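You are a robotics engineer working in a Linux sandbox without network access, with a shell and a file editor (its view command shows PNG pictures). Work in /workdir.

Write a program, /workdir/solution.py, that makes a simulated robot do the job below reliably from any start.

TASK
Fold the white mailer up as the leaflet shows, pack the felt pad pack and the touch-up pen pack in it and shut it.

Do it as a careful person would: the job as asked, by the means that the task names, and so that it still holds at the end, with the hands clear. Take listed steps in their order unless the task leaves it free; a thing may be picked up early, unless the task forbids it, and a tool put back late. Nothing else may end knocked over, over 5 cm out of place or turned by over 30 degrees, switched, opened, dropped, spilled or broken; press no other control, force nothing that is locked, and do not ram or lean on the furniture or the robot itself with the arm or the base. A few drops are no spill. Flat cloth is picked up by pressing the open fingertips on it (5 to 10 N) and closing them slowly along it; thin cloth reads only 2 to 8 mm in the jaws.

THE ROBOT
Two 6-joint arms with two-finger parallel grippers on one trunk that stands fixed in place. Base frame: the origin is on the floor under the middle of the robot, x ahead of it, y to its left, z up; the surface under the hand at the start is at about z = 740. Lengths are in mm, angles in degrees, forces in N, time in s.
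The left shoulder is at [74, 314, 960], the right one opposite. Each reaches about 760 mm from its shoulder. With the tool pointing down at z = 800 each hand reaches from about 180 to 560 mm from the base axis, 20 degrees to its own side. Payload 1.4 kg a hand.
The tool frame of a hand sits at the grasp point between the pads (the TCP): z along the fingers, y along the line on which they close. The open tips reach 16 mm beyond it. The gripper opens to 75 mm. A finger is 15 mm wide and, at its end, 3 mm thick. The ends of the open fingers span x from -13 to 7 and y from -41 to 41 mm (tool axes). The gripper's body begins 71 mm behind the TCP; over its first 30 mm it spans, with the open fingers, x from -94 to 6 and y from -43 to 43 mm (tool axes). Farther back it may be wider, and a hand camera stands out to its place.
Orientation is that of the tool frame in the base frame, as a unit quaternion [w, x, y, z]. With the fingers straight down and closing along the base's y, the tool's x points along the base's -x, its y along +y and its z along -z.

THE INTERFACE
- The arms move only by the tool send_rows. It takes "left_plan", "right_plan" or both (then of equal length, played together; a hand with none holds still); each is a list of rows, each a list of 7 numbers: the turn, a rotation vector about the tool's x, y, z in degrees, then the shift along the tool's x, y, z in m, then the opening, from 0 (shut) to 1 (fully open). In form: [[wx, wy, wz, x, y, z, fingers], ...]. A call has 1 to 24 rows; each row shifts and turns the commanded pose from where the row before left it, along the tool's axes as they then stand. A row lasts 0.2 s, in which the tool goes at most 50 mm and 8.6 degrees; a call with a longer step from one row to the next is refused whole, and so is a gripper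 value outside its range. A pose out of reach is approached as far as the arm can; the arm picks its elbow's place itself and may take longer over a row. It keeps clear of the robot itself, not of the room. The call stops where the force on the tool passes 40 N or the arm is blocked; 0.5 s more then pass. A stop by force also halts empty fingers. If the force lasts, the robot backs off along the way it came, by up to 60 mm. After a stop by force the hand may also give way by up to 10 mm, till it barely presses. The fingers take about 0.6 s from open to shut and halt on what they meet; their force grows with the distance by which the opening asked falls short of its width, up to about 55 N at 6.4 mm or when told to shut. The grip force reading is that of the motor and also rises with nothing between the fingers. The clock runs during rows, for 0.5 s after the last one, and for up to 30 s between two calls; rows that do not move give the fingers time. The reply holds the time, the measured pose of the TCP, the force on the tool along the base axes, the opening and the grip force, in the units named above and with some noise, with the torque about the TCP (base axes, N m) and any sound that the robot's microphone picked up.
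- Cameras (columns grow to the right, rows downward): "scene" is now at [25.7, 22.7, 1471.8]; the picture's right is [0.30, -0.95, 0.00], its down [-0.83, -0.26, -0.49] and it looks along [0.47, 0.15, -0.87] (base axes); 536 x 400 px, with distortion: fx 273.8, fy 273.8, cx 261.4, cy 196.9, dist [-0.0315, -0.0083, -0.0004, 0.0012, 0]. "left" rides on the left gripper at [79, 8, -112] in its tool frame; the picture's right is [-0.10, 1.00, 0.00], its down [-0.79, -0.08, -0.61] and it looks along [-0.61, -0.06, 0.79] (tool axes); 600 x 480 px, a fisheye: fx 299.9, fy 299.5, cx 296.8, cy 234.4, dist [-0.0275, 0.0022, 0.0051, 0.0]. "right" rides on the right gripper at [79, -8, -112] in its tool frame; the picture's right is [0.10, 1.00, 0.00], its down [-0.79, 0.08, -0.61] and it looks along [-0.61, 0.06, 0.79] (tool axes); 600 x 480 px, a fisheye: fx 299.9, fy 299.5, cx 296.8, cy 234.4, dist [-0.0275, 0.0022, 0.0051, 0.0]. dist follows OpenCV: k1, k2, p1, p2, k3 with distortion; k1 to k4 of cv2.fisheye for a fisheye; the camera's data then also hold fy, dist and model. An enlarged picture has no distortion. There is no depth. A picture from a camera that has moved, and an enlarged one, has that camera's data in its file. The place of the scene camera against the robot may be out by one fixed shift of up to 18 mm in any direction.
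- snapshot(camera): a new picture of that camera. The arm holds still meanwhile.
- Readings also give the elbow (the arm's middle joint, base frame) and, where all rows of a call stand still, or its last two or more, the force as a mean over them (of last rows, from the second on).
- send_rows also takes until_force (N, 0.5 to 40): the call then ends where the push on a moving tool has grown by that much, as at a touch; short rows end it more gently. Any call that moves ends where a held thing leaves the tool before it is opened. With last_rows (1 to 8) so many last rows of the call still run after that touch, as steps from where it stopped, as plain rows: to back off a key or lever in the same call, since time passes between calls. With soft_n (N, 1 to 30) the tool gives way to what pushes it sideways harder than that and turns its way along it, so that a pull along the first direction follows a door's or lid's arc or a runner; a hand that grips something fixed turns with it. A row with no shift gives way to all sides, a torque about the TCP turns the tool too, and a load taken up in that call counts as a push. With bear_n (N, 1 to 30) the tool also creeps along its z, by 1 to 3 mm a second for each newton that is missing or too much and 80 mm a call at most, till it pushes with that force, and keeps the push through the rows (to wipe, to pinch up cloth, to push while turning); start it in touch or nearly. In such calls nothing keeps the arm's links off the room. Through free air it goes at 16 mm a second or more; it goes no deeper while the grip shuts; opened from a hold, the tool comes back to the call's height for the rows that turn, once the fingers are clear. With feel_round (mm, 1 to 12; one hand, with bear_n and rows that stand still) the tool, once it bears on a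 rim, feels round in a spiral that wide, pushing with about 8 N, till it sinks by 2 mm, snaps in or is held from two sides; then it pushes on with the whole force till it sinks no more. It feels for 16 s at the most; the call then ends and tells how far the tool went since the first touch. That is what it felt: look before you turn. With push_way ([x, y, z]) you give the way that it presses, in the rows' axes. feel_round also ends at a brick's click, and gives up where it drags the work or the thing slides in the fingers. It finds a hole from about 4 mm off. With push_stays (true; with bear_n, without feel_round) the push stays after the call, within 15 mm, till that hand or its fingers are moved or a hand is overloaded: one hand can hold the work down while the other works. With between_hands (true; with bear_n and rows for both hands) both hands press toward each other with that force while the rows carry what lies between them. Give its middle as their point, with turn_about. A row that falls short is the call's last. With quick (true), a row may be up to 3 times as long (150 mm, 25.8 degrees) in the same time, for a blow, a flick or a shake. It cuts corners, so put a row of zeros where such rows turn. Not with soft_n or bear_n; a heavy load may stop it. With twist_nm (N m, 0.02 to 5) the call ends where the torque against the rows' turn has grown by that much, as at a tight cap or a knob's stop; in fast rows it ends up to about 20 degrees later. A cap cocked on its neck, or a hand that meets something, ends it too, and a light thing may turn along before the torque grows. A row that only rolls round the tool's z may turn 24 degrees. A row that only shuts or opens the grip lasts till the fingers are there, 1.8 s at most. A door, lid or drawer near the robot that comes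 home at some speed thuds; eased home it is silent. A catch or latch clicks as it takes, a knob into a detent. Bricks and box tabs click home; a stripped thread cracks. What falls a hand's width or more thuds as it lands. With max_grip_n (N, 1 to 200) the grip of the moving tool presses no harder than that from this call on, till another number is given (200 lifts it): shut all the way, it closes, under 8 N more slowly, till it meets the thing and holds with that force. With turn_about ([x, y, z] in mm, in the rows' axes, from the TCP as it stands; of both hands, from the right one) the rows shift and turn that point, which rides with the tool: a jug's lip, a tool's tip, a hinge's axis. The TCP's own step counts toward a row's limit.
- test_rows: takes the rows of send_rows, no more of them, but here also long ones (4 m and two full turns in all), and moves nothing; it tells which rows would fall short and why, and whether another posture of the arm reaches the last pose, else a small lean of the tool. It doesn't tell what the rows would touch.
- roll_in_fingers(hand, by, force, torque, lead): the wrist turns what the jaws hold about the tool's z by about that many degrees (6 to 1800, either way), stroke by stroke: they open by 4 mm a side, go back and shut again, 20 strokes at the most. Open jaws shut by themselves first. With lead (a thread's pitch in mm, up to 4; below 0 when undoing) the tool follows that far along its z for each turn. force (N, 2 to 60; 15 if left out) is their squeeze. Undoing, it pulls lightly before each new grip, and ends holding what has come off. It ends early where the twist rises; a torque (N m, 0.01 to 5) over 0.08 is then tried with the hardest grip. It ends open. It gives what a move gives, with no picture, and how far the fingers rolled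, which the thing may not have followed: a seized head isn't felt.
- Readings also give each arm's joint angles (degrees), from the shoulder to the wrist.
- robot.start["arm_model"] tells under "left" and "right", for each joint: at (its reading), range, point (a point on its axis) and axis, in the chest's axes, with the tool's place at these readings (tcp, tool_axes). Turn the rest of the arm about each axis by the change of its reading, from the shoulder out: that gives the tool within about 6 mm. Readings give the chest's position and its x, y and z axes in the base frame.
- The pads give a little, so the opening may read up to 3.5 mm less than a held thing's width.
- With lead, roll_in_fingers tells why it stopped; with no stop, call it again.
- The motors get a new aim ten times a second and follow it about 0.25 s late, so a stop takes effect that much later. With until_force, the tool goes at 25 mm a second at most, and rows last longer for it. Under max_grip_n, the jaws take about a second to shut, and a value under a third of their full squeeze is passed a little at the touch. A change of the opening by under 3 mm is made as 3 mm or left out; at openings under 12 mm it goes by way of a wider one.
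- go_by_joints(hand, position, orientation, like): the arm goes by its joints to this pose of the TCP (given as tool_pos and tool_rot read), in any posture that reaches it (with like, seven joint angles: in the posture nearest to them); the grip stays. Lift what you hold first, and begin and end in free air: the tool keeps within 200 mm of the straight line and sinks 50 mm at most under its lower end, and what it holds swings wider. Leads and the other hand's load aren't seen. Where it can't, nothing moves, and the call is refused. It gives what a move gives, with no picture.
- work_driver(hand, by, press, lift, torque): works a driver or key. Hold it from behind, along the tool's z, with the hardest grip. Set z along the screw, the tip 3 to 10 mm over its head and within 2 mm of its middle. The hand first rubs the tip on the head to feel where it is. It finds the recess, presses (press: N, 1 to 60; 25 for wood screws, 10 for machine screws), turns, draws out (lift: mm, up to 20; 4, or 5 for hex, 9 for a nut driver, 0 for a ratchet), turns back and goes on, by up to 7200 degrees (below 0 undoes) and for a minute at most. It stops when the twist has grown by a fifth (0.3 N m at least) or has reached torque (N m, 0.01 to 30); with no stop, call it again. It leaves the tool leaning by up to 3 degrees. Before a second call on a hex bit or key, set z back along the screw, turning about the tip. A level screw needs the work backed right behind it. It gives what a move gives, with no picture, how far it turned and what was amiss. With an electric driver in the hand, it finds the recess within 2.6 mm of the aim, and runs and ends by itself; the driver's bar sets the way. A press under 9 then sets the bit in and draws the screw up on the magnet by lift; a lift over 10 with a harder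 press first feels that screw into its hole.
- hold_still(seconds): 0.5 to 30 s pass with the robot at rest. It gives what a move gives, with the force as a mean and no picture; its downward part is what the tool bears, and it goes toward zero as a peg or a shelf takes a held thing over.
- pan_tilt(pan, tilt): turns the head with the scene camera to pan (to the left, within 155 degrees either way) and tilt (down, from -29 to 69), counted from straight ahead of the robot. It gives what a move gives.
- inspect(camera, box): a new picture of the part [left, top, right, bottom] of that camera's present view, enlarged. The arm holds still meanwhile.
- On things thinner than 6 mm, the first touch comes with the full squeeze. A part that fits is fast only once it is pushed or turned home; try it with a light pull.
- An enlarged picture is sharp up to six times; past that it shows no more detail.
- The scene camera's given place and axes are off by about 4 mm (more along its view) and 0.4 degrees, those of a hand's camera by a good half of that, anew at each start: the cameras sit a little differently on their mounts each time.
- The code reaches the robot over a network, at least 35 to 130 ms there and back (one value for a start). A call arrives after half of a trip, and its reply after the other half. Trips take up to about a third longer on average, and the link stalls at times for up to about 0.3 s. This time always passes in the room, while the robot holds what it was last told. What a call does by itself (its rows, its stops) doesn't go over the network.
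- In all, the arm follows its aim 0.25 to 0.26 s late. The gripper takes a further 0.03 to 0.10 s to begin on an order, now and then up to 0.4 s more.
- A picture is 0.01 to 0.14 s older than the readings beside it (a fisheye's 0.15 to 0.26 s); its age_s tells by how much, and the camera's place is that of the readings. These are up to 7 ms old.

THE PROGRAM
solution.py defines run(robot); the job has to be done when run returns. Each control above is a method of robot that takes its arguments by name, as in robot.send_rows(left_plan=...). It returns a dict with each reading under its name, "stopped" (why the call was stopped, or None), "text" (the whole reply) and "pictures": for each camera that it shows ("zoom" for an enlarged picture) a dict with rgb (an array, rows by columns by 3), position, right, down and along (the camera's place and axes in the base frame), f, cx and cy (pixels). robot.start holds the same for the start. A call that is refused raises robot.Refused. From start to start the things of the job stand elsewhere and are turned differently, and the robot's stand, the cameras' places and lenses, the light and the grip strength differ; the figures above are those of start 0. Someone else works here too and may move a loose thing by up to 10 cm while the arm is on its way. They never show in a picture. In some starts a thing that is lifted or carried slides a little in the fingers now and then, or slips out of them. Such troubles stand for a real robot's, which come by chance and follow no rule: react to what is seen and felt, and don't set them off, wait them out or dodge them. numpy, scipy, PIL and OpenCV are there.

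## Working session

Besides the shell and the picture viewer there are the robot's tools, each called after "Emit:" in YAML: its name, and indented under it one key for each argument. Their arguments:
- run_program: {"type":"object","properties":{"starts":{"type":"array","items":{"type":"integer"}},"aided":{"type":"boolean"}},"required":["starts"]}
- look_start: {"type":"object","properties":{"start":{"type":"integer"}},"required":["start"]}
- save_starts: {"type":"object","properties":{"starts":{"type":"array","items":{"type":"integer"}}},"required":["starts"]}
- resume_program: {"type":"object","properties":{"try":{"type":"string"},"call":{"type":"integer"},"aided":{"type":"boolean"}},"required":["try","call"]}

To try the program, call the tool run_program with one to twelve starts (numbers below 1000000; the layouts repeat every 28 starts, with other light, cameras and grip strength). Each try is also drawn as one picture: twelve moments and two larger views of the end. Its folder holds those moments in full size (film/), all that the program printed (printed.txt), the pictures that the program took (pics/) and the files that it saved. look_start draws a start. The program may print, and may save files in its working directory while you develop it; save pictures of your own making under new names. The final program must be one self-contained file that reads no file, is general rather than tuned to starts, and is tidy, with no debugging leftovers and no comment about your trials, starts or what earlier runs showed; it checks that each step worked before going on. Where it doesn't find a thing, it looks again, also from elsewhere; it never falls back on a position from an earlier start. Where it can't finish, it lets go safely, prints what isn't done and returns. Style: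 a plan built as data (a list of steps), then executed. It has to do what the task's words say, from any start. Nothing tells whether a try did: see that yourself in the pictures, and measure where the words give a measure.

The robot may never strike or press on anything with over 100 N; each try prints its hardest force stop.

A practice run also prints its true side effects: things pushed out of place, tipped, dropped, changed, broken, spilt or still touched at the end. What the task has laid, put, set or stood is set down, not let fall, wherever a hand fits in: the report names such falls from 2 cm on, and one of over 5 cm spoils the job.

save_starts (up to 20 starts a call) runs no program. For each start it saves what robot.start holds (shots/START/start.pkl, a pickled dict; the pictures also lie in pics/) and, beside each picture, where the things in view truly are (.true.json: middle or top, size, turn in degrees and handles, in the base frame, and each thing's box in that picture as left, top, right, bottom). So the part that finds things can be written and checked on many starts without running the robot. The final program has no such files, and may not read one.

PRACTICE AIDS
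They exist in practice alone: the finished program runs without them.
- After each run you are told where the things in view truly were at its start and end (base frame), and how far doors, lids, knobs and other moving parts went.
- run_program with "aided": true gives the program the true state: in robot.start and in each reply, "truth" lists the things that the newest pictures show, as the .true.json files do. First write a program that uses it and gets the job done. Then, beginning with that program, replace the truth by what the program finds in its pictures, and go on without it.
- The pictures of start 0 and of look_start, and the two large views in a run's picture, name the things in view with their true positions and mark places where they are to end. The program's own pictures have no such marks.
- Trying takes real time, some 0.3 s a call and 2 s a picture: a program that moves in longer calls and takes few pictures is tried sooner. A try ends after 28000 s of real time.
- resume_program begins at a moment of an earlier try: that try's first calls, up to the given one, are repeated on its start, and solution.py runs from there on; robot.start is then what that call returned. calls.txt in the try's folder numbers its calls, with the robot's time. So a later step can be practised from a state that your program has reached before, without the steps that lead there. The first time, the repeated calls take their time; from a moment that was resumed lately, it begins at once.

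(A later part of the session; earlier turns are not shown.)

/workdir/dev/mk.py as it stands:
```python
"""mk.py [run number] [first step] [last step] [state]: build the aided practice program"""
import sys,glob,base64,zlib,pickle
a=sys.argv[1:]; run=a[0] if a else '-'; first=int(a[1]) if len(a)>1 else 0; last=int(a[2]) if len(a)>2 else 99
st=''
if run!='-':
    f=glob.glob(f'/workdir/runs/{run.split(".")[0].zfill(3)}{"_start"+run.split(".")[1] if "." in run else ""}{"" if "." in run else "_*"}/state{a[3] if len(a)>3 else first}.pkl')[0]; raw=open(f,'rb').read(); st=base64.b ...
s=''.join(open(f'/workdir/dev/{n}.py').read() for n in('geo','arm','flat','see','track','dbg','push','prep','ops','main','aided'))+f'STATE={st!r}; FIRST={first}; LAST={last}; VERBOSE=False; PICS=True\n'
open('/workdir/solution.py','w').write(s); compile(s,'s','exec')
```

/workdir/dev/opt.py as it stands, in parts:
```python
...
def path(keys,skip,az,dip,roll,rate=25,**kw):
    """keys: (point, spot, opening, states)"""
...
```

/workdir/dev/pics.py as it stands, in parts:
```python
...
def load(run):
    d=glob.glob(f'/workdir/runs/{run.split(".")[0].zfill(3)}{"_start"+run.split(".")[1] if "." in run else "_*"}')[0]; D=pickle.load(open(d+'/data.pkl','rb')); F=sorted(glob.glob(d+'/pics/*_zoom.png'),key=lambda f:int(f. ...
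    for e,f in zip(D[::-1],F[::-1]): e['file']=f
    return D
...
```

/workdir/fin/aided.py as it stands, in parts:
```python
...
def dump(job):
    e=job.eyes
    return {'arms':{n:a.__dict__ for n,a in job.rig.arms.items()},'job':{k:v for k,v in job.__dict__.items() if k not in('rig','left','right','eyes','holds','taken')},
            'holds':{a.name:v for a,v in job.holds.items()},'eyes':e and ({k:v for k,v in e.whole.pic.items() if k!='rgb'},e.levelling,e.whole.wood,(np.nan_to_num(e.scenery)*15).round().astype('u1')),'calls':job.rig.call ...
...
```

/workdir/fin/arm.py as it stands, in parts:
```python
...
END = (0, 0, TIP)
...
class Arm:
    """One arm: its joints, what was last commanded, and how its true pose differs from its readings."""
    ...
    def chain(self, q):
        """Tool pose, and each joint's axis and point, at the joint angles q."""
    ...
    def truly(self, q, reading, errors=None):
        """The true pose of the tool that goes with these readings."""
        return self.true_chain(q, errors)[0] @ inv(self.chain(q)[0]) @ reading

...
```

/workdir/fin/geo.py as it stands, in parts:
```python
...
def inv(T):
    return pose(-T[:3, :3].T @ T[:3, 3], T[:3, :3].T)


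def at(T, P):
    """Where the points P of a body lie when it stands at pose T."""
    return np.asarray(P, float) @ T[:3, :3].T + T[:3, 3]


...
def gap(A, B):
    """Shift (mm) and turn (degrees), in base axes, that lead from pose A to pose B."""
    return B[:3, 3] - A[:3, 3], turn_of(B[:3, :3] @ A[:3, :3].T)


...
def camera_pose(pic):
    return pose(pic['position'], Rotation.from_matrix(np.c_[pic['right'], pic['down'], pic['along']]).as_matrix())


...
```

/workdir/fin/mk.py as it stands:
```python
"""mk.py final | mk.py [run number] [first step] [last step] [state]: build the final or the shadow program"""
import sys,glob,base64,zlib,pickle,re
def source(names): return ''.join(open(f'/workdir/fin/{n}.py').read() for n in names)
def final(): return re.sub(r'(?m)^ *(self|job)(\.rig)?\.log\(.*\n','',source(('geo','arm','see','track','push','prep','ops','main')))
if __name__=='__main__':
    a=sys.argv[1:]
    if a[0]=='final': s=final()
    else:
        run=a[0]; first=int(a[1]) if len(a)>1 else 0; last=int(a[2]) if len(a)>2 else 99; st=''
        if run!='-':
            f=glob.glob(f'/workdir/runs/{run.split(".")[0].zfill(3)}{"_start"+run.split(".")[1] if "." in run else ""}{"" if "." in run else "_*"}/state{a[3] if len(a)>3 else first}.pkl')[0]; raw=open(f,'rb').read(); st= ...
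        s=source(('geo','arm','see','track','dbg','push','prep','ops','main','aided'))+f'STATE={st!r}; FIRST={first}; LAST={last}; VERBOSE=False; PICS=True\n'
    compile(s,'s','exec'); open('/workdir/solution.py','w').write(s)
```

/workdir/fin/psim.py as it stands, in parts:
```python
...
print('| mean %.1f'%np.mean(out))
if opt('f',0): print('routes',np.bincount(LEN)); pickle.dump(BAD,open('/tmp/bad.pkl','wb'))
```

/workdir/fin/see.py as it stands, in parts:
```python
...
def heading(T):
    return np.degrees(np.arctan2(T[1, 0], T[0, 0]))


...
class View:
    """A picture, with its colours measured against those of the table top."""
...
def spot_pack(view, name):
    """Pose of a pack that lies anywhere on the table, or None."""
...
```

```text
truly, at the end (base frame, mm): white mailer middle [433.0, 20.0, 741.0], turned -85.0 degrees; touch-up pen pack middle [423.0, 17.0, 751.0], turned 94.0 degrees; white mailer left wall top middle [425.0, 109.0, 800.0], turned to 80.9 degrees (shut 90.0, open 0.0); white mailer left front ear middle [395.0, 107.0, 769.0], turned to 89.4 degrees (shut 90.0, open 0.0); white mailer left outer wall middle [424.0, 113.0, 771.0], turned to 89.6 degrees (shut 90.0, open 0.0); white mailer left inner wall middle [425.0, 106.0, 772.0], turned to 98.3 degrees (shut 90.0, open 0.0); white mailer left lid wing middle [427.0, 101.0, 776.0], turned to 91.4 degrees (shut 90.0, open 0.0); white mailer right wall top middle [442.0, -70.0, 800.0], turned to 81.0 degrees (shut 90.0, open 0.0); white mailer right outer wall middle [442.0, -73.0, 771.0], turned to 89.6 degrees (shut 90.0, open 0.0); white mailer right inner wall middle [441.0, -66.0, 772.0], turned to 98.2 degrees (shut 90.0, open 0.0); white mailer right lid wing middle [442.0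, -62.0, 776.0], turned to 89.0 degrees (shut 90.0, open 0.0); white mailer right back ear middle [470.0, -67.0, 769.0], turned to 89.5 degrees (shut 90.0, open 0.0)
truly, parts that move: white mailer tuck flap turns from 90 (shut) to 0 (open) degrees: -0 at the start, -0 to 148.2 on the way, 88.1 at the end; white mailer lid turns from 90 (shut) to 0 (open) degrees: -0 at the start, -2.6 to 91.5 on the way, 91.5 at the end; white mailer right lid wing turns from 90 (shut) to 0 (open) degrees: 0 at the start, 0 to 152.3 on the way, 89 at the end; white mailer left lid wing turns from 90 (shut) to 0 (open) degrees: 0 at the start, -15.7 to 156 on the way, 91.4 at the end; white mailer back wall turns from 90 (shut) to 0 (open) degrees: -0 at the start, -0 to 147.2 on the way, 91.2 at the end; white mailer right back ear turns from 90 (shut) to 0 (open) degrees: 0 at the start, -26.6 to 172 on the way, 89.5 at the end; white mailer left back ear turns from 90 (shut) to 0 (open) degrees: 0 at the start, -26.6 to 170.2 on the way, 89.5 at the end; white mailer right outer wall turns from 90 (shut) to 0 (open) degrees: -0 at the start, -0.5 to 90.6 on the way, 89.6 at the end
lay the pen pack aside: stopped in row 8 (left hand): the held thing left the tool; the commanded pose is now the measured one
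pack the felt pad pack: stopped in row 5 (right hand): the held thing left the tool; the commanded pose is now the measured one
The mailer is folded, packed and shut.

start 80: the program ran to its end; ended at 1343 s after 623 calls; force stops 0; side effects: none; picture: runs/138_start80/film.png
truly, at the start (base frame, mm): white mailer middle [487.0, 108.0, 741.0], turned -111.0 degrees; felt pad pack middle [411.0, -199.0, 748.0], turned 58.0 degrees; white mailer inside top [490.0, 107.0, 743.0], turned -111.0 degrees; touch-up pen pack middle [675.0, 315.0, 748.0], turned 159.0 degrees; white mailer left front ear middle [452.0, 241.0, 741.0], turned to -0.0 degrees (shut 90.0, open 0.0); white mailer front wall middle [412.0, 137.0, 741.0], turned to 0.0 degrees (shut 90.0, open 0.0); white mailer left outer wall middle [530.0, 223.0, 741.0], turned to -0.0 degrees (shut 90.0, open 0.0); white mailer left wall top middle [541.0, 253.0, 741.0], turned to -0.0 degrees (shut 90.0, open 0.0); white mailer left inner wall middle [552.0, 283.0, 741.0], turned to -0.0 degrees (shut 90.0, open 0.0); white mailer right front ear middle [373.0, 31.0, 741.0], turned to -0.0 degrees (shut 90.0, open 0.0); white mailer left back ear middle [600.0, 186.0, 741.0], turned to 0.0 degrees (shut 90.0, open 0.0); white mailer right outer wall middle [444.0, -6.0, 741.0], turned to -0.0 degrees (shut 90.0, open 0.0); white mailer back wall middle [562.0, 80.0, 741.0], turned to -0.0 degrees (shut 90.0, open 0.0); white mailer right wall top middle [432.0, -37.0, 741.0], turned to -0.0 degrees (shut 90.0, open 0.0); white mailer right back ear middle [521.0, -25.0, 741.0], turned to 0.0 degrees (shut 90.0, open 0.0); white mailer right inner wall middle [421.0, -66.0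, 741.0], turned to -0.0 degrees (shut 90.0, open 0.0)
truly, at the end (base frame, mm): white mailer middle [444.0, 67.0, 741.0], turned -90.0 degrees; touch-up pen pack middle [430.0, 68.0, 751.0], turned 90.0 degrees; white mailer left wall top middle [443.0, 158.0, 800.0], turned to 80.4 degrees (shut 90.0, open 0.0); white mailer left front ear middle [414.0, 157.0, 769.0], turned to 89.5 degrees (shut 90.0, open 0.0); white mailer left outer wall middle [443.0, 161.0, 771.0], turned to 89.6 degrees (shut 90.0, open 0.0); white mailer left inner wall middle [443.0, 154.0, 772.0], turned to 98.8 degrees (shut 90.0, open 0.0); white mailer left lid wing middle [445.0, 150.0, 776.0], turned to 89.0 degrees (shut 90.0, open 0.0); white mailer front wall middle [392.0, 67.0, 770.0], turned to 89.3 degrees (shut 90.0, open 0.0); white mailer tuck flap middle [395.0, 67.0, 769.0], turned to 88.1 degrees (shut 90.0, open 0.0); white mailer lid middle [445.0, 67.0, 797.0], turned to 91.5 degrees (shut 90.0, open 0.0)
truly, parts that move: white mailer left front ear turns from 90 (shut) to 0 (open) degrees: -0 at the start, -22.4 to 172 on the way, 89.5 at the end; white mailer front wall turns from 90 (shut) to 0 (open) degrees: 0 at the start, 0 to 144.3 on the way, 89.3 at the end; white mailer left outer wall turns from 90 (shut) to 0 (open) degrees: -0 at the start, -0 to 90.5 on the way, 89.6 at the end; white mailer left wall top turns from 90 (shut) to 0 (open) degrees: -0 at the start, -0 to 99 on the way, 80.4 at the end; white mailer left inner wall turns from 90 (shut) to 0 (open) degrees: -0 at the start, -0 to 110.4 on the way, 98.8 at the end; white mailer right front ear turns from 90 (shut) to 0 (open) degrees: -0 at the start, -22.4 to 172 on the way, 89.4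 at the end; white mailer left back ear turns from 90 (shut) to 0 (open) degrees: 0 at the start, -27.3 to 170 on the way, 89.5 at the end; white mailer right outer wall turns from 90 (shut) to 0 (open) degrees: -0 at the start, -0 to 90.6 on the way, 89.6 at the end
The mailer is folded, packed and shut.

start 81: the program ran to its end; ended at 1170 s after 484 calls; force stops 0; side effects: none; picture: runs/138_start81/film.png
truly, at the start (base frame, mm): white mailer middle [404.0, 122.0, 741.0], turned -93.0 degrees; felt pad pack middle [363.0, -170.0, 748.0], turned 97.0 degrees; white mailer inside top [408.0, 122.0, 743.0], turned -93.0 degrees; touch-up pen pack middle [538.0, 334.0, 748.0], turned -76.0 degrees; white mailer right front ear middle [319.0, 14.0, 741.0], turned to -0.0 degrees (shut 90.0, open 0.0); white mailer right wall top middle [396.0, -33.0, 741.0], turned to -0.0 degrees (shut 90.0, open 0.0); white mailer right outer wall middle [398.0, 0.0, 741.0], turned to -0.0 degrees (shut 90.0, open 0.0); white mailer right inner wall middle [394.0, -64.0, 741.0], turned to -0.0 degrees (shut 90.0, open 0.0); white mailer front wall middle [324.0, 126.0, 741.0], turned to 0.0 degrees (shut 90.0, open 0.0); white mailer right back ear middle [477.0, 5.0, 741.0], turned to 0.0 degrees (shut 90.0, open 0.0); white mailer back wall middle [485.0, 118.0, 741.0], turned to -0.0 degrees (shut 90.0, open 0.0); white mailer left front ear middle [331.0, 238.0, 741.0], turned to -0.0 degrees (shut 90.0, open 0.0); white mailer right lid wing middle [558.0, 11.0, 741.0], turned to 0.0 degrees (shut 90.0, open 0.0); white mailer left outer wall middle [411.0, 244.0, 741.0], turned to -0.0 degrees (shut 90.0, open 0.0); white mailer lid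 middle [564.0, 113.0, 741.0], turned to -0.0 degrees (shut 90.0, open 0.0); white mailer left wall top middle [412.0, 277.0, 741.0], turned to -0.0 degrees (shut 90.0, open 0.0)
truly, at the end (base frame, mm): white mailer middle [452.0, 45.0, 741.0], turned -88.0 degrees; touch-up pen pack middle [438.0, 45.0, 751.0], turned -89.0 degrees; white mailer left wall top middle [449.0, 135.0, 800.0], turned to 80.5 degrees (shut 90.0, open 0.0); white mailer left front ear middle [419.0, 134.0, 769.0], turned to 89.5 degrees (shut 90.0, open 0.0); white mailer left outer wall middle [449.0, 139.0, 771.0], turned to 89.6 degrees (shut 90.0, open 0.0); white mailer left inner wall middle [449.0, 132.0, 772.0], turned to 98.7 degrees (shut 90.0, open 0.0); white mailer left lid wing middle [450.0, 127.0, 776.0], turned to 90.9 degrees (shut 90.0, open 0.0); white mailer front wall middle [400.0, 44.0, 770.0], turned to 89.2 degrees (shut 90.0, open 0.0); white mailer tuck flap middle [403.0, 44.0, 769.0], turned to 88.1 degrees (shut 90.0, open 0.0); white mailer lid middle [452.0, 45.0, 797.0], turned to 91.4 degrees (shut 90.0, open 0.0); mailer leaflet middle [687.0, -311.0, 873.0], turned -88.0 degrees
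truly, parts that move: white mailer right front ear turns from 90 (shut) to 0 (open) degrees: -0 at the start, -24.3 to 172 on the way, 89.5 at the end; white mailer right wall top turns from 90 (shut) to 0 (open) degrees: -0 at the start, -0.5 to 98.6 on the way, 81.1 at the end; white mailer right outer wall turns from 90 (shut) to 0 (open) degrees: -0 at the start, -0.2 to 90.6 on the way, 89.6 at the end; white mailer right inner wall turns from 90 (shut) to 0 (open) degrees: -0 at the start, -0.5 to 110.6 on the way, 98.1 at the end; white mailer front wall turns from 90 (shut) to 0 (open) degrees: 0 at the start, 0 to 145 on the way, 89.2 at the end; white mailer right back ear turns from 90 (shut) to 0 (open) degrees: 0 at the start, -27.8 to 172 on the way, 89.5 at the end; white mailer back wall turns from 90 (shut) to 0 (open) degrees: -0 at the start, -0 to 147.8 on the way, 91.2 at the end; white mailer left front ear turns from 90 (shut) to 0 (open) degrees: -0 at the start, -24.3 to 172 on the way, 89.5 at the end
The mailer is folded, packed and shut.

start 82: the program ran to its end; ended at 1113 s after 479 calls; force stops 0; side effects: none; picture: runs/138_start82/film.png
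truly, at the start (base frame, mm): white mailer middle [468.0, -56.0, 741.0], turned -69.0 degrees; felt pad pack middle [444.0, -317.0, 748.0], turned 25.0 degrees; white mailer inside top [471.0, -55.0, 743.0], turned -69.0 degrees; touch-up pen pack middle [365.0, 221.0, 748.0], turned -68.0 degrees; white mailer left front ear middle [353.0, 19.0, 741.0], turned to -0.0 degrees (shut 90.0, open 0.0); white mailer left inner wall middle [399.0, 117.0, 741.0], turned to -0.0 degrees (shut 90.0, open 0.0); white mailer left wall top middle [411.0, 88.0, 741.0], turned to -0.0 degrees (shut 90.0, open 0.0); white mailer left outer wall middle [423.0, 58.0, 741.0], turned to -0.0 degrees (shut 90.0, open 0.0); white mailer left back ear middle [500.0, 77.0, 741.0], turned to 0.0 degrees (shut 90.0, open 0.0); white mailer front wall middle [393.0, -86.0, 741.0], turned to 0.0 degrees (shut 90.0, open 0.0); white mailer back wall middle [543.0, -27.0, 741.0], turned to -0.0 degrees (shut 90.0, open 0.0); white mailer left lid wing middle [578.0, 98.0, 741.0], turned to 0.0 degrees (shut 90.0, open 0.0); white mailer right front ear middle [435.0, -190.0, 741.0], turned to -0.0 degrees (shut 90.0, open 0.0); white mailer lid middle [616.0, 2.0, 741.0], turned to -0.0 degrees (shut 90.0, open 0.0); white mailer right outer wall middle [512.0, -170.0, 741.0], turned to -0.0 degrees (shut 90.0, open 0.0); white mailer right back ear middle [582.0, -132.0, 741.0], turned to 0.0 degrees (shut 90.0, open 0.0)
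truly, at the end (base frame, mm): white mailer middle [436.0, 6.0, 741.0], turned -89.0 degrees; touch-up pen pack middle [423.0, 3.0, 751.0], turned -92.0 degrees; white mailer left wall top middle [435.0, 96.0, 800.0], turned to 82.2 degrees (shut 90.0, open 0.0); white mailer left front ear middle [405.0, 96.0, 769.0], turned to 89.5 degrees (shut 90.0, open 0.0); white mailer left outer wall middle [435.0, 100.0, 771.0], turned to 89.6 degrees (shut 90.0, open 0.0); white mailer left inner wall middle [435.0, 93.0, 772.0], turned to 97.0 degrees (shut 90.0, open 0.0); white mailer left lid wing middle [436.0, 88.0, 776.0], turned to 89.6 degrees (shut 90.0, open 0.0); white mailer right wall top middle [437.0, -84.0, 800.0], turned to 82.5 degrees (shut 90.0, open 0.0); white mailer right outer wall middle [437.0, -87.0, 771.0], turned to 89.6 degrees (shut 90.0, open 0.0); white mailer right inner wall middle [437.0, -80.0, 772.0], turned to 96.7 degrees (shut 90.0, open 0.0); white mailer right lid wing middle [438.0, -76.0, 776.0], turned to 89.0 degrees (shut 90.0, open 0.0)
truly, parts that move: white mailer left front ear turns from 90 (shut) to 0 (open) degrees: -0 at the start, -24.5 to 172 on the way, 89.5 at the end; white mailer left inner wall turns from 90 (shut) to 0 (open) degrees: -0 at the start, -0 to 110.3 on the way, 97 at the end; white mailer left wall top turns from 90 (shut) to 0 (open) degrees: -0 at the start, -0 to 98.4 on the way, 82.2 at the end; white mailer left outer wall turns from 90 (shut) to 0 (open) degrees: -0 at the start, -0 to 90.4 on the way, 89.6 at the end; white mailer left back ear turns from 90 (shut) to 0 (open) degrees: 0 at the start, -27.8 to 170 on the way, 89.5 at the end; white mailer front wall turns from 90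 (shut) to 0 (open) degrees: 0 at the start, 0 to 145.1 on the way, 89.2 at the end; white mailer back wall turns from 90 (shut) to 0 (open) degrees: -0 at the start, -0 to 148.1 on the way, 91.2 at the end; white mailer left lid wing turns from 90 (shut) to 0 (open) degrees: 0 at the start, -16.2 to 153.3 on the way, 89.6 at the end
The mailer is folded, packed and shut.

start 83: the program ran to its end; ended at 1204 s after 515 calls; force stops 0; side effects: none; picture: runs/138_start83/film.png
truly, at the start (base frame, mm): white mailer middle [474.0, -61.0, 741.0], turned -66.0 degrees; felt pad pack middle [463.0, -412.0, 748.0], turned 52.0 degrees; white mailer inside top [477.0, -60.0, 743.0], turned -66.0 degrees; touch-up pen pack middle [605.0, 278.0, 748.0], turned -159.0 degrees; white mailer left inner wall middle [398.0, 109.0, 741.0], turned to -0.0 degrees (shut 90.0, open 0.0); white mailer left wall top middle [411.0, 80.0, 741.0], turned to -0.0 degrees (shut 90.0, open 0.0)
truly, at the end (base frame, mm): white mailer middle [443.0, 42.0, 741.0], turned -87.0 degrees; touch-up pen pack middle [426.0, 39.0, 751.0], turned 91.0 degrees; white mailer left wall top middle [439.0, 133.0, 800.0], turned to 80.5 degrees (shut 90.0, open 0.0); white mailer left front ear middle [409.0, 131.0, 769.0], turned to 89.4 degrees (shut 90.0, open 0.0); white mailer left outer wall middle [439.0, 136.0, 771.0], turned to 89.6 degrees (shut 90.0, open 0.0); white mailer left inner wall middle [439.0, 129.0, 772.0], turned to 98.7 degrees (shut 90.0, open 0.0); white mailer left lid wing middle [440.0, 125.0, 776.0], turned to 89.0 degrees (shut 90.0, open 0.0); white mailer right wall top middle [448.0, -48.0, 800.0], turned to 83.0 degrees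 (shut 90.0, open 0.0)
truly, parts that move: white mailer left inner wall turns from 90 (shut) to 0 (open) degrees: -0 at the start, -0 to 110.9 on the way, 98.7 at the end; white mailer left wall top turns from 90 (shut) to 0 (open) degrees: -0 at the start, -0 to 98.5 on the way, 80.5 at the end; white mailer right front ear turns from 90 (shut) to 0 (open) degrees: -0 at the start, -24.7 to 172 on the way, 89.4 at the end; white mailer right inner wall turns from 90 (shut) to 0 (open) degrees: -0 at the start, -0 to 110.5 on the way, 96.3 at the end; white mailer right wall top turns from 90 (shut) to 0 (open) degrees: -0 at the start, -0.5 to 97.7 on the way, 83 at the end; white mailer front wall turns from 90 (shut) to 0 (open) degrees: 0 at the start, 0 to 145.2 on the way, 89.3 at the end; white mailer right outer wall turns from 90 (shut) to 0 (open) degrees: -0 at the start, -0.1 to 90.6 on the way, 89.6 at the end; white mailer left outer wall turns from 90 (shut) to 0 (open) degrees: -0 at the start, -0 to 90.5 on the way, 89.6 at the end
The mailer is folded, packed and shut.

start 84: the program ran to its end; ended at 1175 s after 486 calls; force stops 0; side effects: none; picture: runs/138_start84/film.png
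truly, at the start (base frame, mm): white mailer middle [427.0, 117.0, 741.0], turned -70.0 degrees; felt pad pack middle [538.0, -166.0, 748.0], turned 150.0 degrees; white mailer inside top [431.0, 118.0, 743.0], turned -70.0 degrees; touch-up pen pack middle [549.0, 360.0, 748.0], turned 42.0 degrees; white mailer left inner wall middle [365.0, 292.0, 741.0], turned to -0.0 degrees (shut 90.0, open 0.0); white mailer left wall top middle [375.0, 263.0, 741.0], turned to -0.0 degrees (shut 90.0, open 0.0); white mailer left outer wall middle [386.0, 232.0, 741.0], turned to -0.0 degrees (shut 90.0, open 0.0); white mailer left front ear middle [315.0, 196.0, 741.0], turned to -0.0 degrees (shut 90.0, open 0.0)
truly, at the end (base frame, mm): white mailer middle [431.0, 22.0, 741.0], turned -87.0 degrees; touch-up pen pack middle [417.0, 21.0, 751.0], turned -88.0 degrees; white mailer left wall top middle [426.0, 112.0, 800.0], turned to 80.5 degrees (shut 90.0, open 0.0); white mailer left front ear middle [397.0, 110.0, 769.0], turned to 89.5 degrees (shut 90.0, open 0.0); white mailer left outer wall middle [426.0, 115.0, 771.0], turned to 89.6 degrees (shut 90.0, open 0.0); white mailer left inner wall middle [426.0, 108.0, 772.0], turned to 98.7 degrees (shut 90.0, open 0.0); white mailer left lid wing middle [428.0, 103.0, 776.0], turned to 90.4 degrees (shut 90.0, open 0.0); white mailer right front ear middle [407.0, -70.0, 769.0], turned to 89.5 degrees (shut 90.0, open 0.0); white mailer right wall top middle [436.0, -69.0, 800.0], turned to 83.6 degrees (shut 90.0, open 0.0); white mailer right outer wall middle [437.0, -72.0, 771.0], turned to 89.6 degrees (shut 90.0, open 0.0); white mailer right inner wall middle [436.0, -65.0, 772.0], turned to 95.6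 degrees (shut 90.0, open 0.0); white mailer right lid wing middle [437.0, -61.0, 776.0], turned to 89.0 degrees (shut 90.0, open 0.0)
truly, parts that move: white mailer left inner wall turns from 90 (shut) to 0 (open) degrees: -0 at the start, -0 to 110.5 on the way, 98.7 at the end; white mailer left wall top turns from 90 (shut) to 0 (open) degrees: -0 at the start, -0 to 98.2 on the way, 80.5 at the end; white mailer left outer wall turns from 90 (shut) to 0 (open) degrees: -0 at the start, -0 to 90.5 on the way, 89.6 at the end; white mailer left front ear turns from 90 (shut) to 0 (open) degrees: -0 at the start, -24 to 169.7 on the way, 89.5 at the end; white mailer left back ear turns from 90 (shut) to 0 (open) degrees: 0 at the start, -24.2 to 170.7 on the way, 89.5 at the end; white mailer left lid wing turns from 90 (shut) to 0 (open) degrees: 0 at the start, -15.4 to 154.4 on the way, 90.4 at the end; white mailer front wall turns from 90 (shut) to 0 (open) degrees: 0 at the start, 0 to 144.9 on the way, 89.3 at the end; white mailer back wall turns from 90 (shut) to 0 (open) degrees: -0 at the start, -0 to 146.5 on the way, 91.2 at the end
The mailer is folded, packed and shut.

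start 85: the program ran to its end; ended at 1325 s after 610 calls; force stops 0; side effects: none; picture: runs/138_start85/film.png
truly, at the start (base frame, mm): white mailer middle [542.0, 70.0, 741.0], turned 142.0 degrees; felt pad pack middle [510.0, -299.0, 748.0], turned 133.0 degrees; white mailer inside top [540.0, 67.0, 743.0], turned 142.0 degrees; touch-up pen pack middle [498.0, 348.0, 748.0], turned 124.0 degrees; white mailer tuck flap middle [396.0, -113.0, 741.0], turned to -0.0 degrees (shut 90.0, open 0.0); white mailer right lid wing middle [362.0, 9.0, 741.0], turned to 0.0 degrees (shut 90.0, open 0.0); white mailer lid middle [443.0, -54.0, 741.0], turned to -0.0 degrees (shut 90.0, open 0.0); white mailer right back ear middle [405.0, 78.0, 741.0], turned to 0.0 degrees (shut 90.0, open 0.0); white mailer left lid wing middle [523.0, -119.0, 741.0], turned to 0.0 degrees (shut 90.0, open 0.0); white mailer back wall middle [492.0, 7.0, 741.0], turned to -0.0 degrees (shut 90.0, open 0.0); white mailer left back ear middle [581.0, -62.0, 741.0], turned to 0.0 degrees (shut 90.0, open 0.0); white mailer right outer wall middle [446.0, 147.0, 741.0], turned to -0.0 degrees (shut 90.0, open 0.0); white mailer right wall top middle [421.0, 167.0, 741.0], turned to -0.0 degrees (shut 90.0, open 0.0); white mailer right inner wall middle [396.0, 186.0, 741.0], turned to -0.0 degrees (shut 90.0, open 0.0); white mailer left outer wall middle [638.0, -6.0, 741.0], turned to -0.0 degrees (shut 90.0, open 0.0); white mailer left wall top middle [663.0, -26.0, 741.0], turned to -0.0 degrees (shut 90.0, open 0.0)
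truly, at the end (base frame, mm): white mailer middle [437.0, 26.0, 741.0], turned -90.0 degrees; touch-up pen pack middle [424.0, 26.0, 751.0], turned 89.0 degrees; white mailer left wall top middle [436.0, 116.0, 800.0], turned to 81.6 degrees (shut 90.0, open 0.0); white mailer left front ear middle [407.0, 115.0, 769.0], turned to 89.5 degrees (shut 90.0, open 0.0); white mailer left outer wall middle [436.0, 119.0, 771.0], turned to 89.6 degrees (shut 90.0, open 0.0); white mailer left inner wall middle [436.0, 112.0, 772.0], turned to 97.6 degrees (shut 90.0, open 0.0); white mailer left lid wing middle [437.0, 106.0, 776.0], turned to 93.6 degrees (shut 90.0, open 0.0); white mailer right wall top middle [438.0, -65.0, 800.0], turned to 80.3 degrees (shut 90.0, open 0.0); white mailer right front ear middle [408.0, -65.0, 769.0], turned to 89.5 degrees (shut 90.0, open 0.0); white mailer right outer wall middle [438.0, -68.0, 771.0], turned to 89.6 degrees (shut 90.0, open 0.0); white mailer right inner wall middle [438.0, -61.0, 772.0], turned to 98.9 degrees (shut 90.0, open 0.0); white mailer right lid wing middle [439.0, -57.0, 776.0], turned to 89.0 degrees (shut 90.0, open 0.0); white mailer right back ear middle [466.0, -64.0, 769.0], turned to 89.5 degrees (shut 90.0, open 0.0)
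truly, parts that move: white mailer tuck flap turns from 90 (shut) to 0 (open) degrees: -0 at the start, -0 to 143.4 on the way, 88.1 at the end; white mailer right lid wing turns from 90 (shut) to 0 (open) degrees: 0 at the start, 0 to 149 on the way, 89 at the end; white mailer lid turns from 90 (shut) to 0 (open) degrees: -0 at the start, -3.1 to 91.5 on the way, 91.5 at the end; white mailer right back ear turns from 90 (shut) to 0 (open) degrees: 0 at the start, -26.9 to 172 on the way, 89.5 at the end; white mailer left lid wing turns from 90 (shut) to 0 (open) degrees: 0 at the start, -15.4 to 159.7 on the way, 93.6 at the end; white mailer back wall turns from 90 (shut) to 0 (open) degrees: -0 at the start, -0 to 147.4 on the way, 91.2 at the end; white mailer left back ear turns from 90 (shut) to 0 (open) degrees: 0 at the start, -26.9 to 172 on the way, 89.5 at the end; white mailer right outer wall turns from 90 (shut) to 0 (open) degrees: -0 at the start, -0.7 to 90.6 on the way, 89.6 at the end
The mailer is folded, packed and shut.
```

```bash
cd /workdir; cat fin/ends.py; python fin/ends.py 138; python -c "
from PIL import Image; print(Image.open('/tmp/m.png').size)"
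```

```text
"""ends.py run: for each try the packed tray and the last close-up"""
import sys,glob,cv2,numpy as np,re
cols=[]
for d in sorted(glob.glob(f'/workdir/runs/{sys.argv[1]}_start*'),key=lambda d:int(d.split('start')[-1])):
    z=sorted(glob.glob(d+'/pics/*_zoom.png'),key=lambda f:int(re.search(r'(\d+)_zoom',f).group(1)))
    def score(f):
        im=cv2.imread(f).astype(float); b,g,r=np.moveaxis(im,-1,0); h,w=b.shape; m=np.zeros((h,w),bool); m[h//5:-h//8,w//4:-w//4]=1
        return min(((r>1.75*g)&(r>90)&m).sum(),((b>1.1*r)&(g>1.1*r)&m).sum())
    best=max(z[-22:],key=score)
    ims=[cv2.resize(cv2.imread(f),(320,240),interpolation=cv2.INTER_AREA) for f in(best,z[-1])]
    cv2.putText(ims[0],d.split('_')[-1],(4,16),0,.55,(0,0,255),2); cols.append(np.vstack(ims))
while len(cols)>4 and len(cols)%4: cols.append(cols[0]*0)
cv2.imwrite('/tmp/m.png',np.vstack([np.hstack(cols[i:i+4]) for i in range(0,len(cols),4)]))
(1280, 1440)
```

View /tmp/m.png

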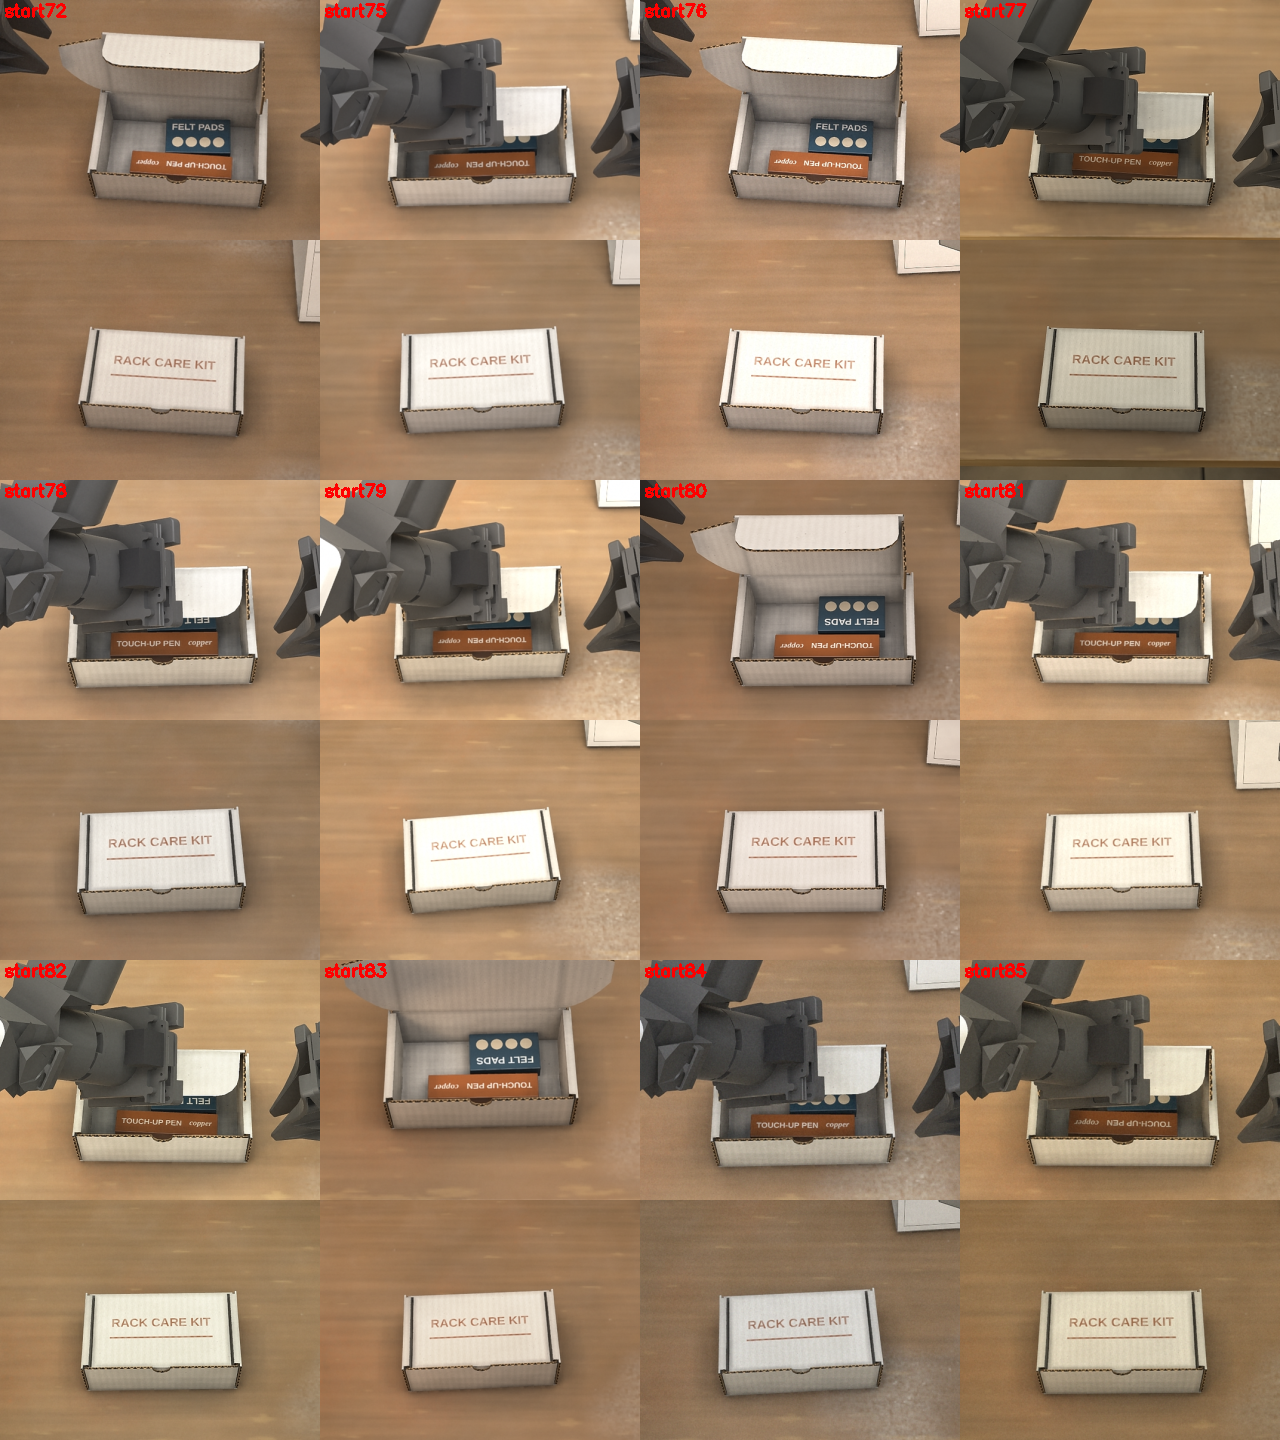

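```bash
cd /workdir; grep -c go_by runs/138_start*/calls.txt | sed 's/.*start//;s/.calls.txt//' | tr '\n' ' '; echo; for s in 72 78; do sed -n 30,100p runs/138_start$s/calls.txt | awk '{printf "%s:%s:%s ", $1,$2,substr($4,1,4)} END{print "\n"}'; done; for f in $(ls runs/138_start72/pics/*left.json | sed -n 7,16p); do python -c "
import json,sys; d=json.load(open('$f')); print('$f'[-13:-5], d['position'], d['along'])"; done
```

```text
72:8 75:11 76:6 77:9 78:6 79:8 80:4 81:8 82:7 83:15 84:3 85:15 
30:35.7:snap 31:36.1:insp 32:36.2:snap 33:36.3:snap 34:40.0:send 35:40.9:send 36:41.0:snap 37:43.1:send 38:43.1:snap 39:45.0:send 40:48.7:send 41:52.1:send 42:53.7:send 43:55.2:send 44:57.2:send 45:60.4:send 46:60.4:snap 47:60.5:snap 48:60.7:snap 49:64.2:send 50:65.2:send 51:65.2:snap 52:68.6:send 53:68.7:snap 54:72.2:send 55:73.1:send 56:73.2:snap 57:75.2:send 58:75.2:snap 59:76.7:send 60:78.6:send 61:78.7:snap 62:82.1:send 63:82.2:snap 64:82.3:snap 65:85.2:send 66:86.0:go_b 67:86.9:send 68:87.0:snap 69:89.8:send 70:89.8:snap 71:92.8:send 72:93.8:send 73:93.8:snap 74:95.8:send 75:95.9:snap 76:97.3:send 77:99.3:send 78:99.4:snap 79:99.5:snap 80:100.6:send 81:101.6:send 82:101.6:snap 83:104.5:send 84:104.5:snap 85:107.4:send 86:108.4:send 87:108.4:snap 88:110.5:send 89:110.5:snap 90:112.6:send 91:116.4:send 92:121.0:send 93:122.5:send 94:124.1:send 95:126.1:send 96:129.2:send 97:129.3:snap 98:130.0:snap 99:130.4:insp 100:135.8:send 

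30:39.6:insp 31:39.8:snap 32:40.0:snap 33:43.8:send 34:44.8:send 35:45.0:snap 36:47.1:send 37:47.3:snap 38:48.8:send 39:50.9:send 40:51.0:snap 41:51.3:snap 42:53.1:send 43:54.2:send 44:54.3:snap 45:56.5:send 46:56.6:snap 47:58.7:send 48:62.5:send 49:67.2:send 50:68.8:send 51:70.5:send 52:72.5:send 53:75.8:send 54:75.9:snap 55:76.2:snap 56:76.4:snap 57:79.9:send 58:80.9:send 59:81.0:snap 60:83.2:send 61:83.4:snap 62:85.5:send 63:89.4:send 64:93.0:send 65:94.7:send 66:96.3:send 67:98.4:send 68:101.9:send 69:102.0:snap 70:102.9:snap 71:103.3:insp 72:109.6:send 73:111.1:send 74:112.9:send 75:113.1:snap 76:113.4:snap 77:115.7:send 78:116.9:send 79:118.0:send 80:119.0:send 81:120.0:send 82:121.1:send 83:122.2:send 84:123.2:send 85:124.2:send 86:125.3:send 87:126.4:send 88:127.4:send 89:129.1:send 90:129.2:snap 91:129.7:insp 92:136.5:send 93:137.3:send 94:138.2:send 95:138.3:snap 96:138.7:snap 97:141.1:send 98:142.4:send 99:143.4:send 100:144.5:send 

060_left [324.2, 375.0, 944.2] [-0.0697, -0.6231, -0.7791]
066_left [323.4, 375.4, 943.9] [-0.0734, -0.6207, -0.7806]
069_left [322.7, 375.1, 899.8] [-0.0735, -0.6205, -0.7807]
079_left [380.2, 435.2, 943.4] [-0.0872, -0.6223, -0.778]
085_left [380.3, 436.0, 943.8] [-0.0779, -0.6244, -0.7771]
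088_left [377.7, 436.0, 899.6] [-0.0797, -0.6247, -0.7768]
095_left [377.2, 434.3, 944.1] [-0.0693, -0.626, -0.7767]
100_left [377.6, 434.2, 944.1] [-0.0799, -0.6245, -0.7769]
103_left [377.5, 435.4, 899.5] [-0.0813, -0.6245, -0.7768]
121_left [225.0, 324.2, 856.2] [0.4751, -0.8044, -0.3567]
```

```bash
cd /workdir/fin; cat > /tmp/c72.py <<'EOF'
import sys,pickle,json; sys.path.insert(0,'/workdir/fin')
import mk; exec(mk.final())
np.set_printoptions(precision=1,suppress=True,linewidth=170)
st=pickle.load(open('/workdir/runs/136_start72/state2.pkl','rb'))
a=Arm.__new__(Arm); a.__dict__.update(st['arms']['left']); ims=[]
for n in (60,66,69,79,85,88,95,100,103):
    d=json.load(open(f'/workdir/runs/138_start72/pics/{n:03}_left.json')); C=camera_pose(d); Rd=C@inv(a.mount)
    q=least_squares(lambda q:np.concatenate(gap(a.chain(q)[0],Rd)),np.array([10.,40,100,0,80,0])).x
    T=a.truly(q,Rd); im=cv2.imread(f'/workdir/runs/138_start72/pics/{n:03}_left.png'); P=spot_pack(View({**d,'rgb':cv2.cvtColor(im,4)},T@a.mount),'pen pack')
    print(n,at(T,END),'pack',P is not None and (P[:3,3],round(heading(P))))
    if n in(66,69,85,88): ims.append(im[:360,60:540])
cv2.imwrite('/tmp/m.png',np.vstack([np.hstack(ims[:2]),np.hstack(ims[2:])]))
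EOF
python /tmp/c72.py; sed -n 1,105p see.py
```

```text
60 [324.  290.5 817.1] pack False
66 [322.7 291.3 816.7] pack False
69 [323.4 290.7 772.8] pack (array([380.9, 336.6, 748.5]), 90)
79 [376.9 350.9 816.5] pack False
85 [378.3 351.3 817. ] pack False
88 [376.6 351.4 773.1] pack False
95 [376.3 349.4 817.3] pack False
100 [375.3 349.5 817.3] pack False
103 [376.1 350.8 773. ] pack False


# ---------------------------------------------------------------- seeing
TABLE = 740.0
FLOOR = TABLE + 1.4
CUBE = np.array(list(itertools.product((-.5, .5), repeat=3)))
PACKS = {'felt pad pack': np.array([75., 45, 17]), 'pen pack': np.array([115., 28, 17])}


def on_table(x, y, yaw=0., z=FLOOR):
    return pose([x, y, z], rot(Z, yaw))


def heading(T):
    return np.degrees(np.arctan2(T[1, 0], T[0, 0]))


def slid(T, v):
    """Pose T shifted by v[:2] and turned by v[2] on the table."""
    return nudge(T, [v[0], v[1], 0, 0, 0, v[2]])


def closed(image, size):
    """The image with its small gaps filled."""
    return cv2.morphologyEx(image, cv2.MORPH_CLOSE, np.ones((size, size)))


def opened(image, size):
    """The image without its small specks."""
    return cv2.morphologyEx(image, cv2.MORPH_OPEN, np.ones((size, size)))


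def grown(image, size):
    return cv2.dilate(image, np.ones((size, size)))


class View:
    """A picture, with its colours measured against those of the table top."""

    def __init__(self, pic, camera, wood=None):
        self.pic, self.camera = pic, camera
        rgb = cv2.GaussianBlur(pic['rgb'].astype('f4'), (0, 0), .7)
        if wood is None:
            r, g, b = colours = rgb.reshape(-1, 3)[::7].T
            wood = np.median(colours.T[(r > 90) & (b < .72 * r) & (g > .66 * r)], 0)
        self.wood = wood
        self.r, self.g, self.b = np.moveaxis(rgb / wood, -1, 0)
        self.white = np.clip((self.b - 1.25) / .45, 0, 1)

    def pixels(self, P):
        return project(self.pic, self.camera, P)

    def faces(self, lit=False):
        """How much each pixel looks like a white face of the card, or only like a well lit one, from 0 to 1."""
        blue = self.b - self.r
        around, red = closed(blue, 7), closed(self.r, 7)
        signs = [(around / np.maximum(red * red, .2) - .08) / .2, blue / np.maximum(around, .05) * 1.25 - .1,
                 (red - .35) / .3]
        return np.prod(np.clip(signs[:2 + lit], 0, 1), 0)

    def grey(self):
        """The ratio of blue to red in things without colour."""
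        return np.median((self.b / (self.r + .01))[self.b > 1.3 * self.r + .02])

    def tint(self, name):
        """How much each pixel looks like this pack, from 0 to 1: its top and sides, and its colour alone."""
        green = (self.g + .03) / (self.r + .03)
        if name == 'pen pack':
            return (np.clip((.98 - green) / .2, 0, 1),) * 2
        body = np.clip((green - 1.04) / .24, 0, 1) * np.clip((1.15 - self.r) / .25, 0, 1)
        return body, body * np.clip(cv2.GaussianBlur(self.b - self.grey() * self.r, (0, 0), 2) / .08, 0, 1)

    def from_above(self, image, z, step, x=(130, 870), y=(-560, 560)):
        """The image as a map of the level z: rows run along x, columns along y."""
        x, y = np.arange(*x, step), np.arange(*y, step)
        uv = self.pixels(np.stack(np.broadcast_arrays(x[:, None], y, z), -1)).astype('f4')
        return cv2.remap(image.astype('f4'), uv[..., 0], uv[..., 1], cv2.INTER_LINEAR), x, y


def best_match(chart, x, y, shape, yaws, margin):
    """Where on a chart the polygons shape(yaw) are filled best, with the least of anything around them."""
    step, best = x[1] - x[0], (-np.inf, None)
    half = int((max(np.hypot(*p.T).max() for yaw in yaws for p in shape(yaw)) + margin) / step) + 1
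    chart = cv2.copyMakeBorder(chart, half, half, half, half, cv2.BORDER_CONSTANT, value=0)
    for yaw in yaws:
        body = np.zeros((2 * half + 1,) * 2, 'f4')
        for p in shape(yaw):
            cv2.fillPoly(body, [((p / step + half)[:, ::-1] * 16).astype('i4')], 1, shift=4)
        rim = grown(body, int(margin / step) * 2 + 1) - body
        score = (cv2.matchTemplate(chart, body / body.sum(), cv2.TM_CCORR)
                 - cv2.matchTemplate(np.abs(chart), rim / rim.sum(), cv2.TM_CCORR))
        i, j = np.unravel_index(score.argmax(), score.shape)
        if score[i, j] > best[0]:
            best = score[i, j], (x[i], y[j], yaw)
    return best


def spot_blank(view):
    """Rough pose of the flat blank anywhere on the table, or None."""
    def outline(yaw):
        return [panel[3] @ rot(Z, yaw)[:2, :2].T for panel in PANELS.values()]
    score, place = best_match(*view.from_above(view.white, TABLE + CARD, 4.), outline, range(0, 360, 3), 16)
    return on_table(*place) if score > .55 else None
```

View /tmp/m.png

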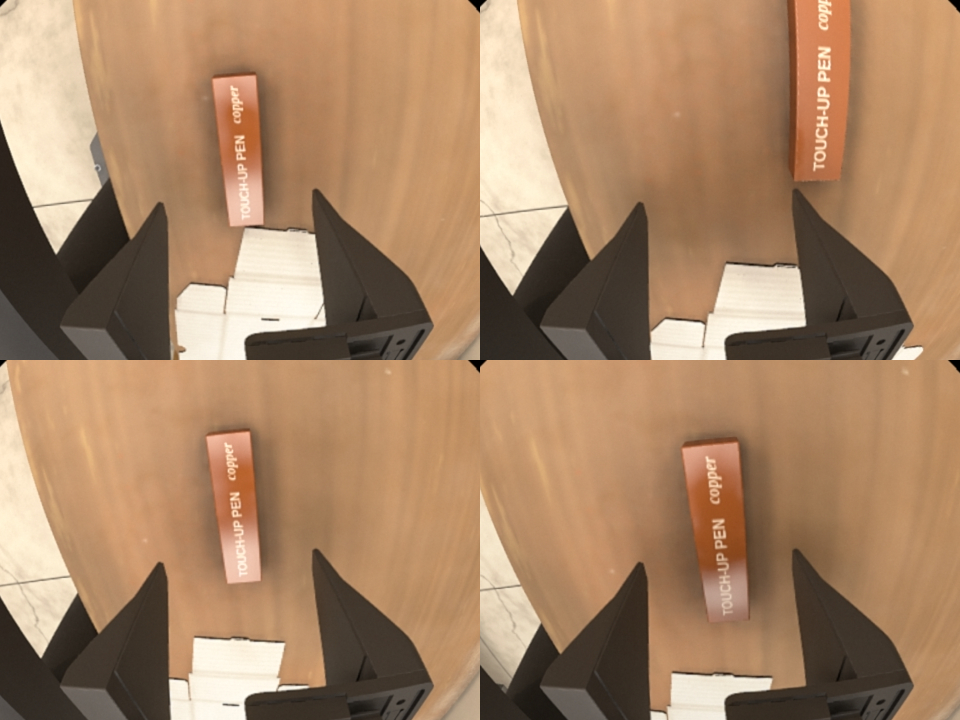

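```bash
cd /workdir/fin; cat > /tmp/gl.py <<'EOF'
import sys,pickle,json,glob; sys.path.insert(0,'/workdir/fin')
import mk; src=mk.final()
A={}; exec(src,A)
new=src.replace("return (np.clip((.98 - green) / .2, 0, 1),) * 2","return (np.clip(np.maximum((.98 - green) / .2, (self.r - self.g - .37 * (self.r - self.b) - .05) / .07), 0, 1),) * 2")
assert new!=src; B={}; exec(new,B); exec(src)
np.set_printoptions(precision=1,suppress=True,linewidth=170)
n=0; res=collections.Counter(); bad=[]
for f in sorted(glob.glob('/workdir/runs/13[38]_start*/pics/*_left.json')+glob.glob('/workdir/runs/13[38]_start*/pics/*_right.json')):
    d=json.load(open(f)); p=np.array(d['position']); name='pen pack' if 'left' in f else 'felt pad pack'
    if not(abs(p[1])>290 and 855<p[2]<960 and d['along'][2]<-.45 and abs(d['right'][2])<.2): continue
    im=cv2.imread(f[:-4]+'png'); pic={**d,'rgb':cv2.cvtColor(im,4)}; C=camera_pose(d)
    a,b=[M['spot_pack'](M['View'](pic,C),name) for M in((A,B) if name=='pen pack' else (A,A))]
    key=(name,a is not None,b is not None); res[key]+=1
    if a is None or b is None: bad.append((f,key)); print(f[14:-5],key[1:])
    elif np.linalg.norm(gap(a,b)[0])>3: print(f[14:-5],gap(a,b)[0]); bad.append((f,key))
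print(res); pickle.dump(bad,open('/tmp/bad.pkl','wb'))
EOF
OMP_NUM_THREADS=1 timeout 550 python /tmp/gl.py
```

```text
133_start72/pics/059_left (False, False)
133_start72/pics/065_left (False, False)
133_start72/pics/068_left (False, True)
138_start72/pics/060_left (False, False)
138_start72/pics/066_left (False, False)
138_start72/pics/079_left (False, False)
138_start72/pics/085_left (False, False)
138_start72/pics/088_left [ -0.7 -37.9   0. ]
138_start72/pics/095_left (False, False)
138_start72/pics/100_left (False, False)
138_start72/pics/103_left [ -1.4 -37.2   0. ]
138_start79/pics/059_left (False, True)
138_start79/pics/065_left (False, True)
Counter({('pen pack', True, True): 74, ('felt pad pack', True, True): 44, ('pen pack', False, False): 8, ('pen pack', False, True): 3})
```

```bash
cd /workdir/fin; cat > /tmp/gl2.py <<'EOF'
import sys,pickle,json,glob; sys.path.insert(0,'/workdir/fin')
import mk; exec(mk.final())
np.set_printoptions(precision=2,suppress=True,linewidth=170)
rows=[]
for f in ('138_start72/pics/085','138_start72/pics/088','138_start79/pics/059'):
    f='/workdir/runs/'+f+'_left.'; d=json.load(open(f+'json')); im=cv2.imread(f+'png'); v=View({**d,'rgb':cv2.cvtColor(im,4)},camera_pose(d))
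    print(v.wood)
    if '085' in f:
        for y in (80,100,130,170,200,215): print(y,im[y,278+ (y-80)//8][::-1],np.array([v.r[y,278+(y-80)//8],v.g[y,278+(y-80)//8],v.b[y,278+(y-80)//8]]))
    h=v.r-v.g-.37*(v.r-v.b); h2=v.r-v.g-.3*(v.r-v.b)
    g=lambda a:cv2.cvtColor(np.clip(128+a*900,0,255).astype('u1'),8)
    rows.append(np.hstack([x[:280,150:450] for x in(im,g(h),g(h2))]))
cv2.imwrite('/tmp/m.png',np.vstack(rows))
EOF
python /tmp/gl2.py
```

```text
[191.66 145.61 104.12]
80 [237 179 152] [1.24 1.23 1.46]
100 [207 137 106] [1.08 0.94 1.02]
130 [191 115  78] [0.99 0.79 0.75]
170 [198 133 104] [1.03 0.91 0.99]
200 [241 199 178] [1.26 1.37 1.71]
215 [243 199 176] [1.26 1.36 1.68]
[182.18 138.09  98.22]
[186.12 150.89 112.39]
```

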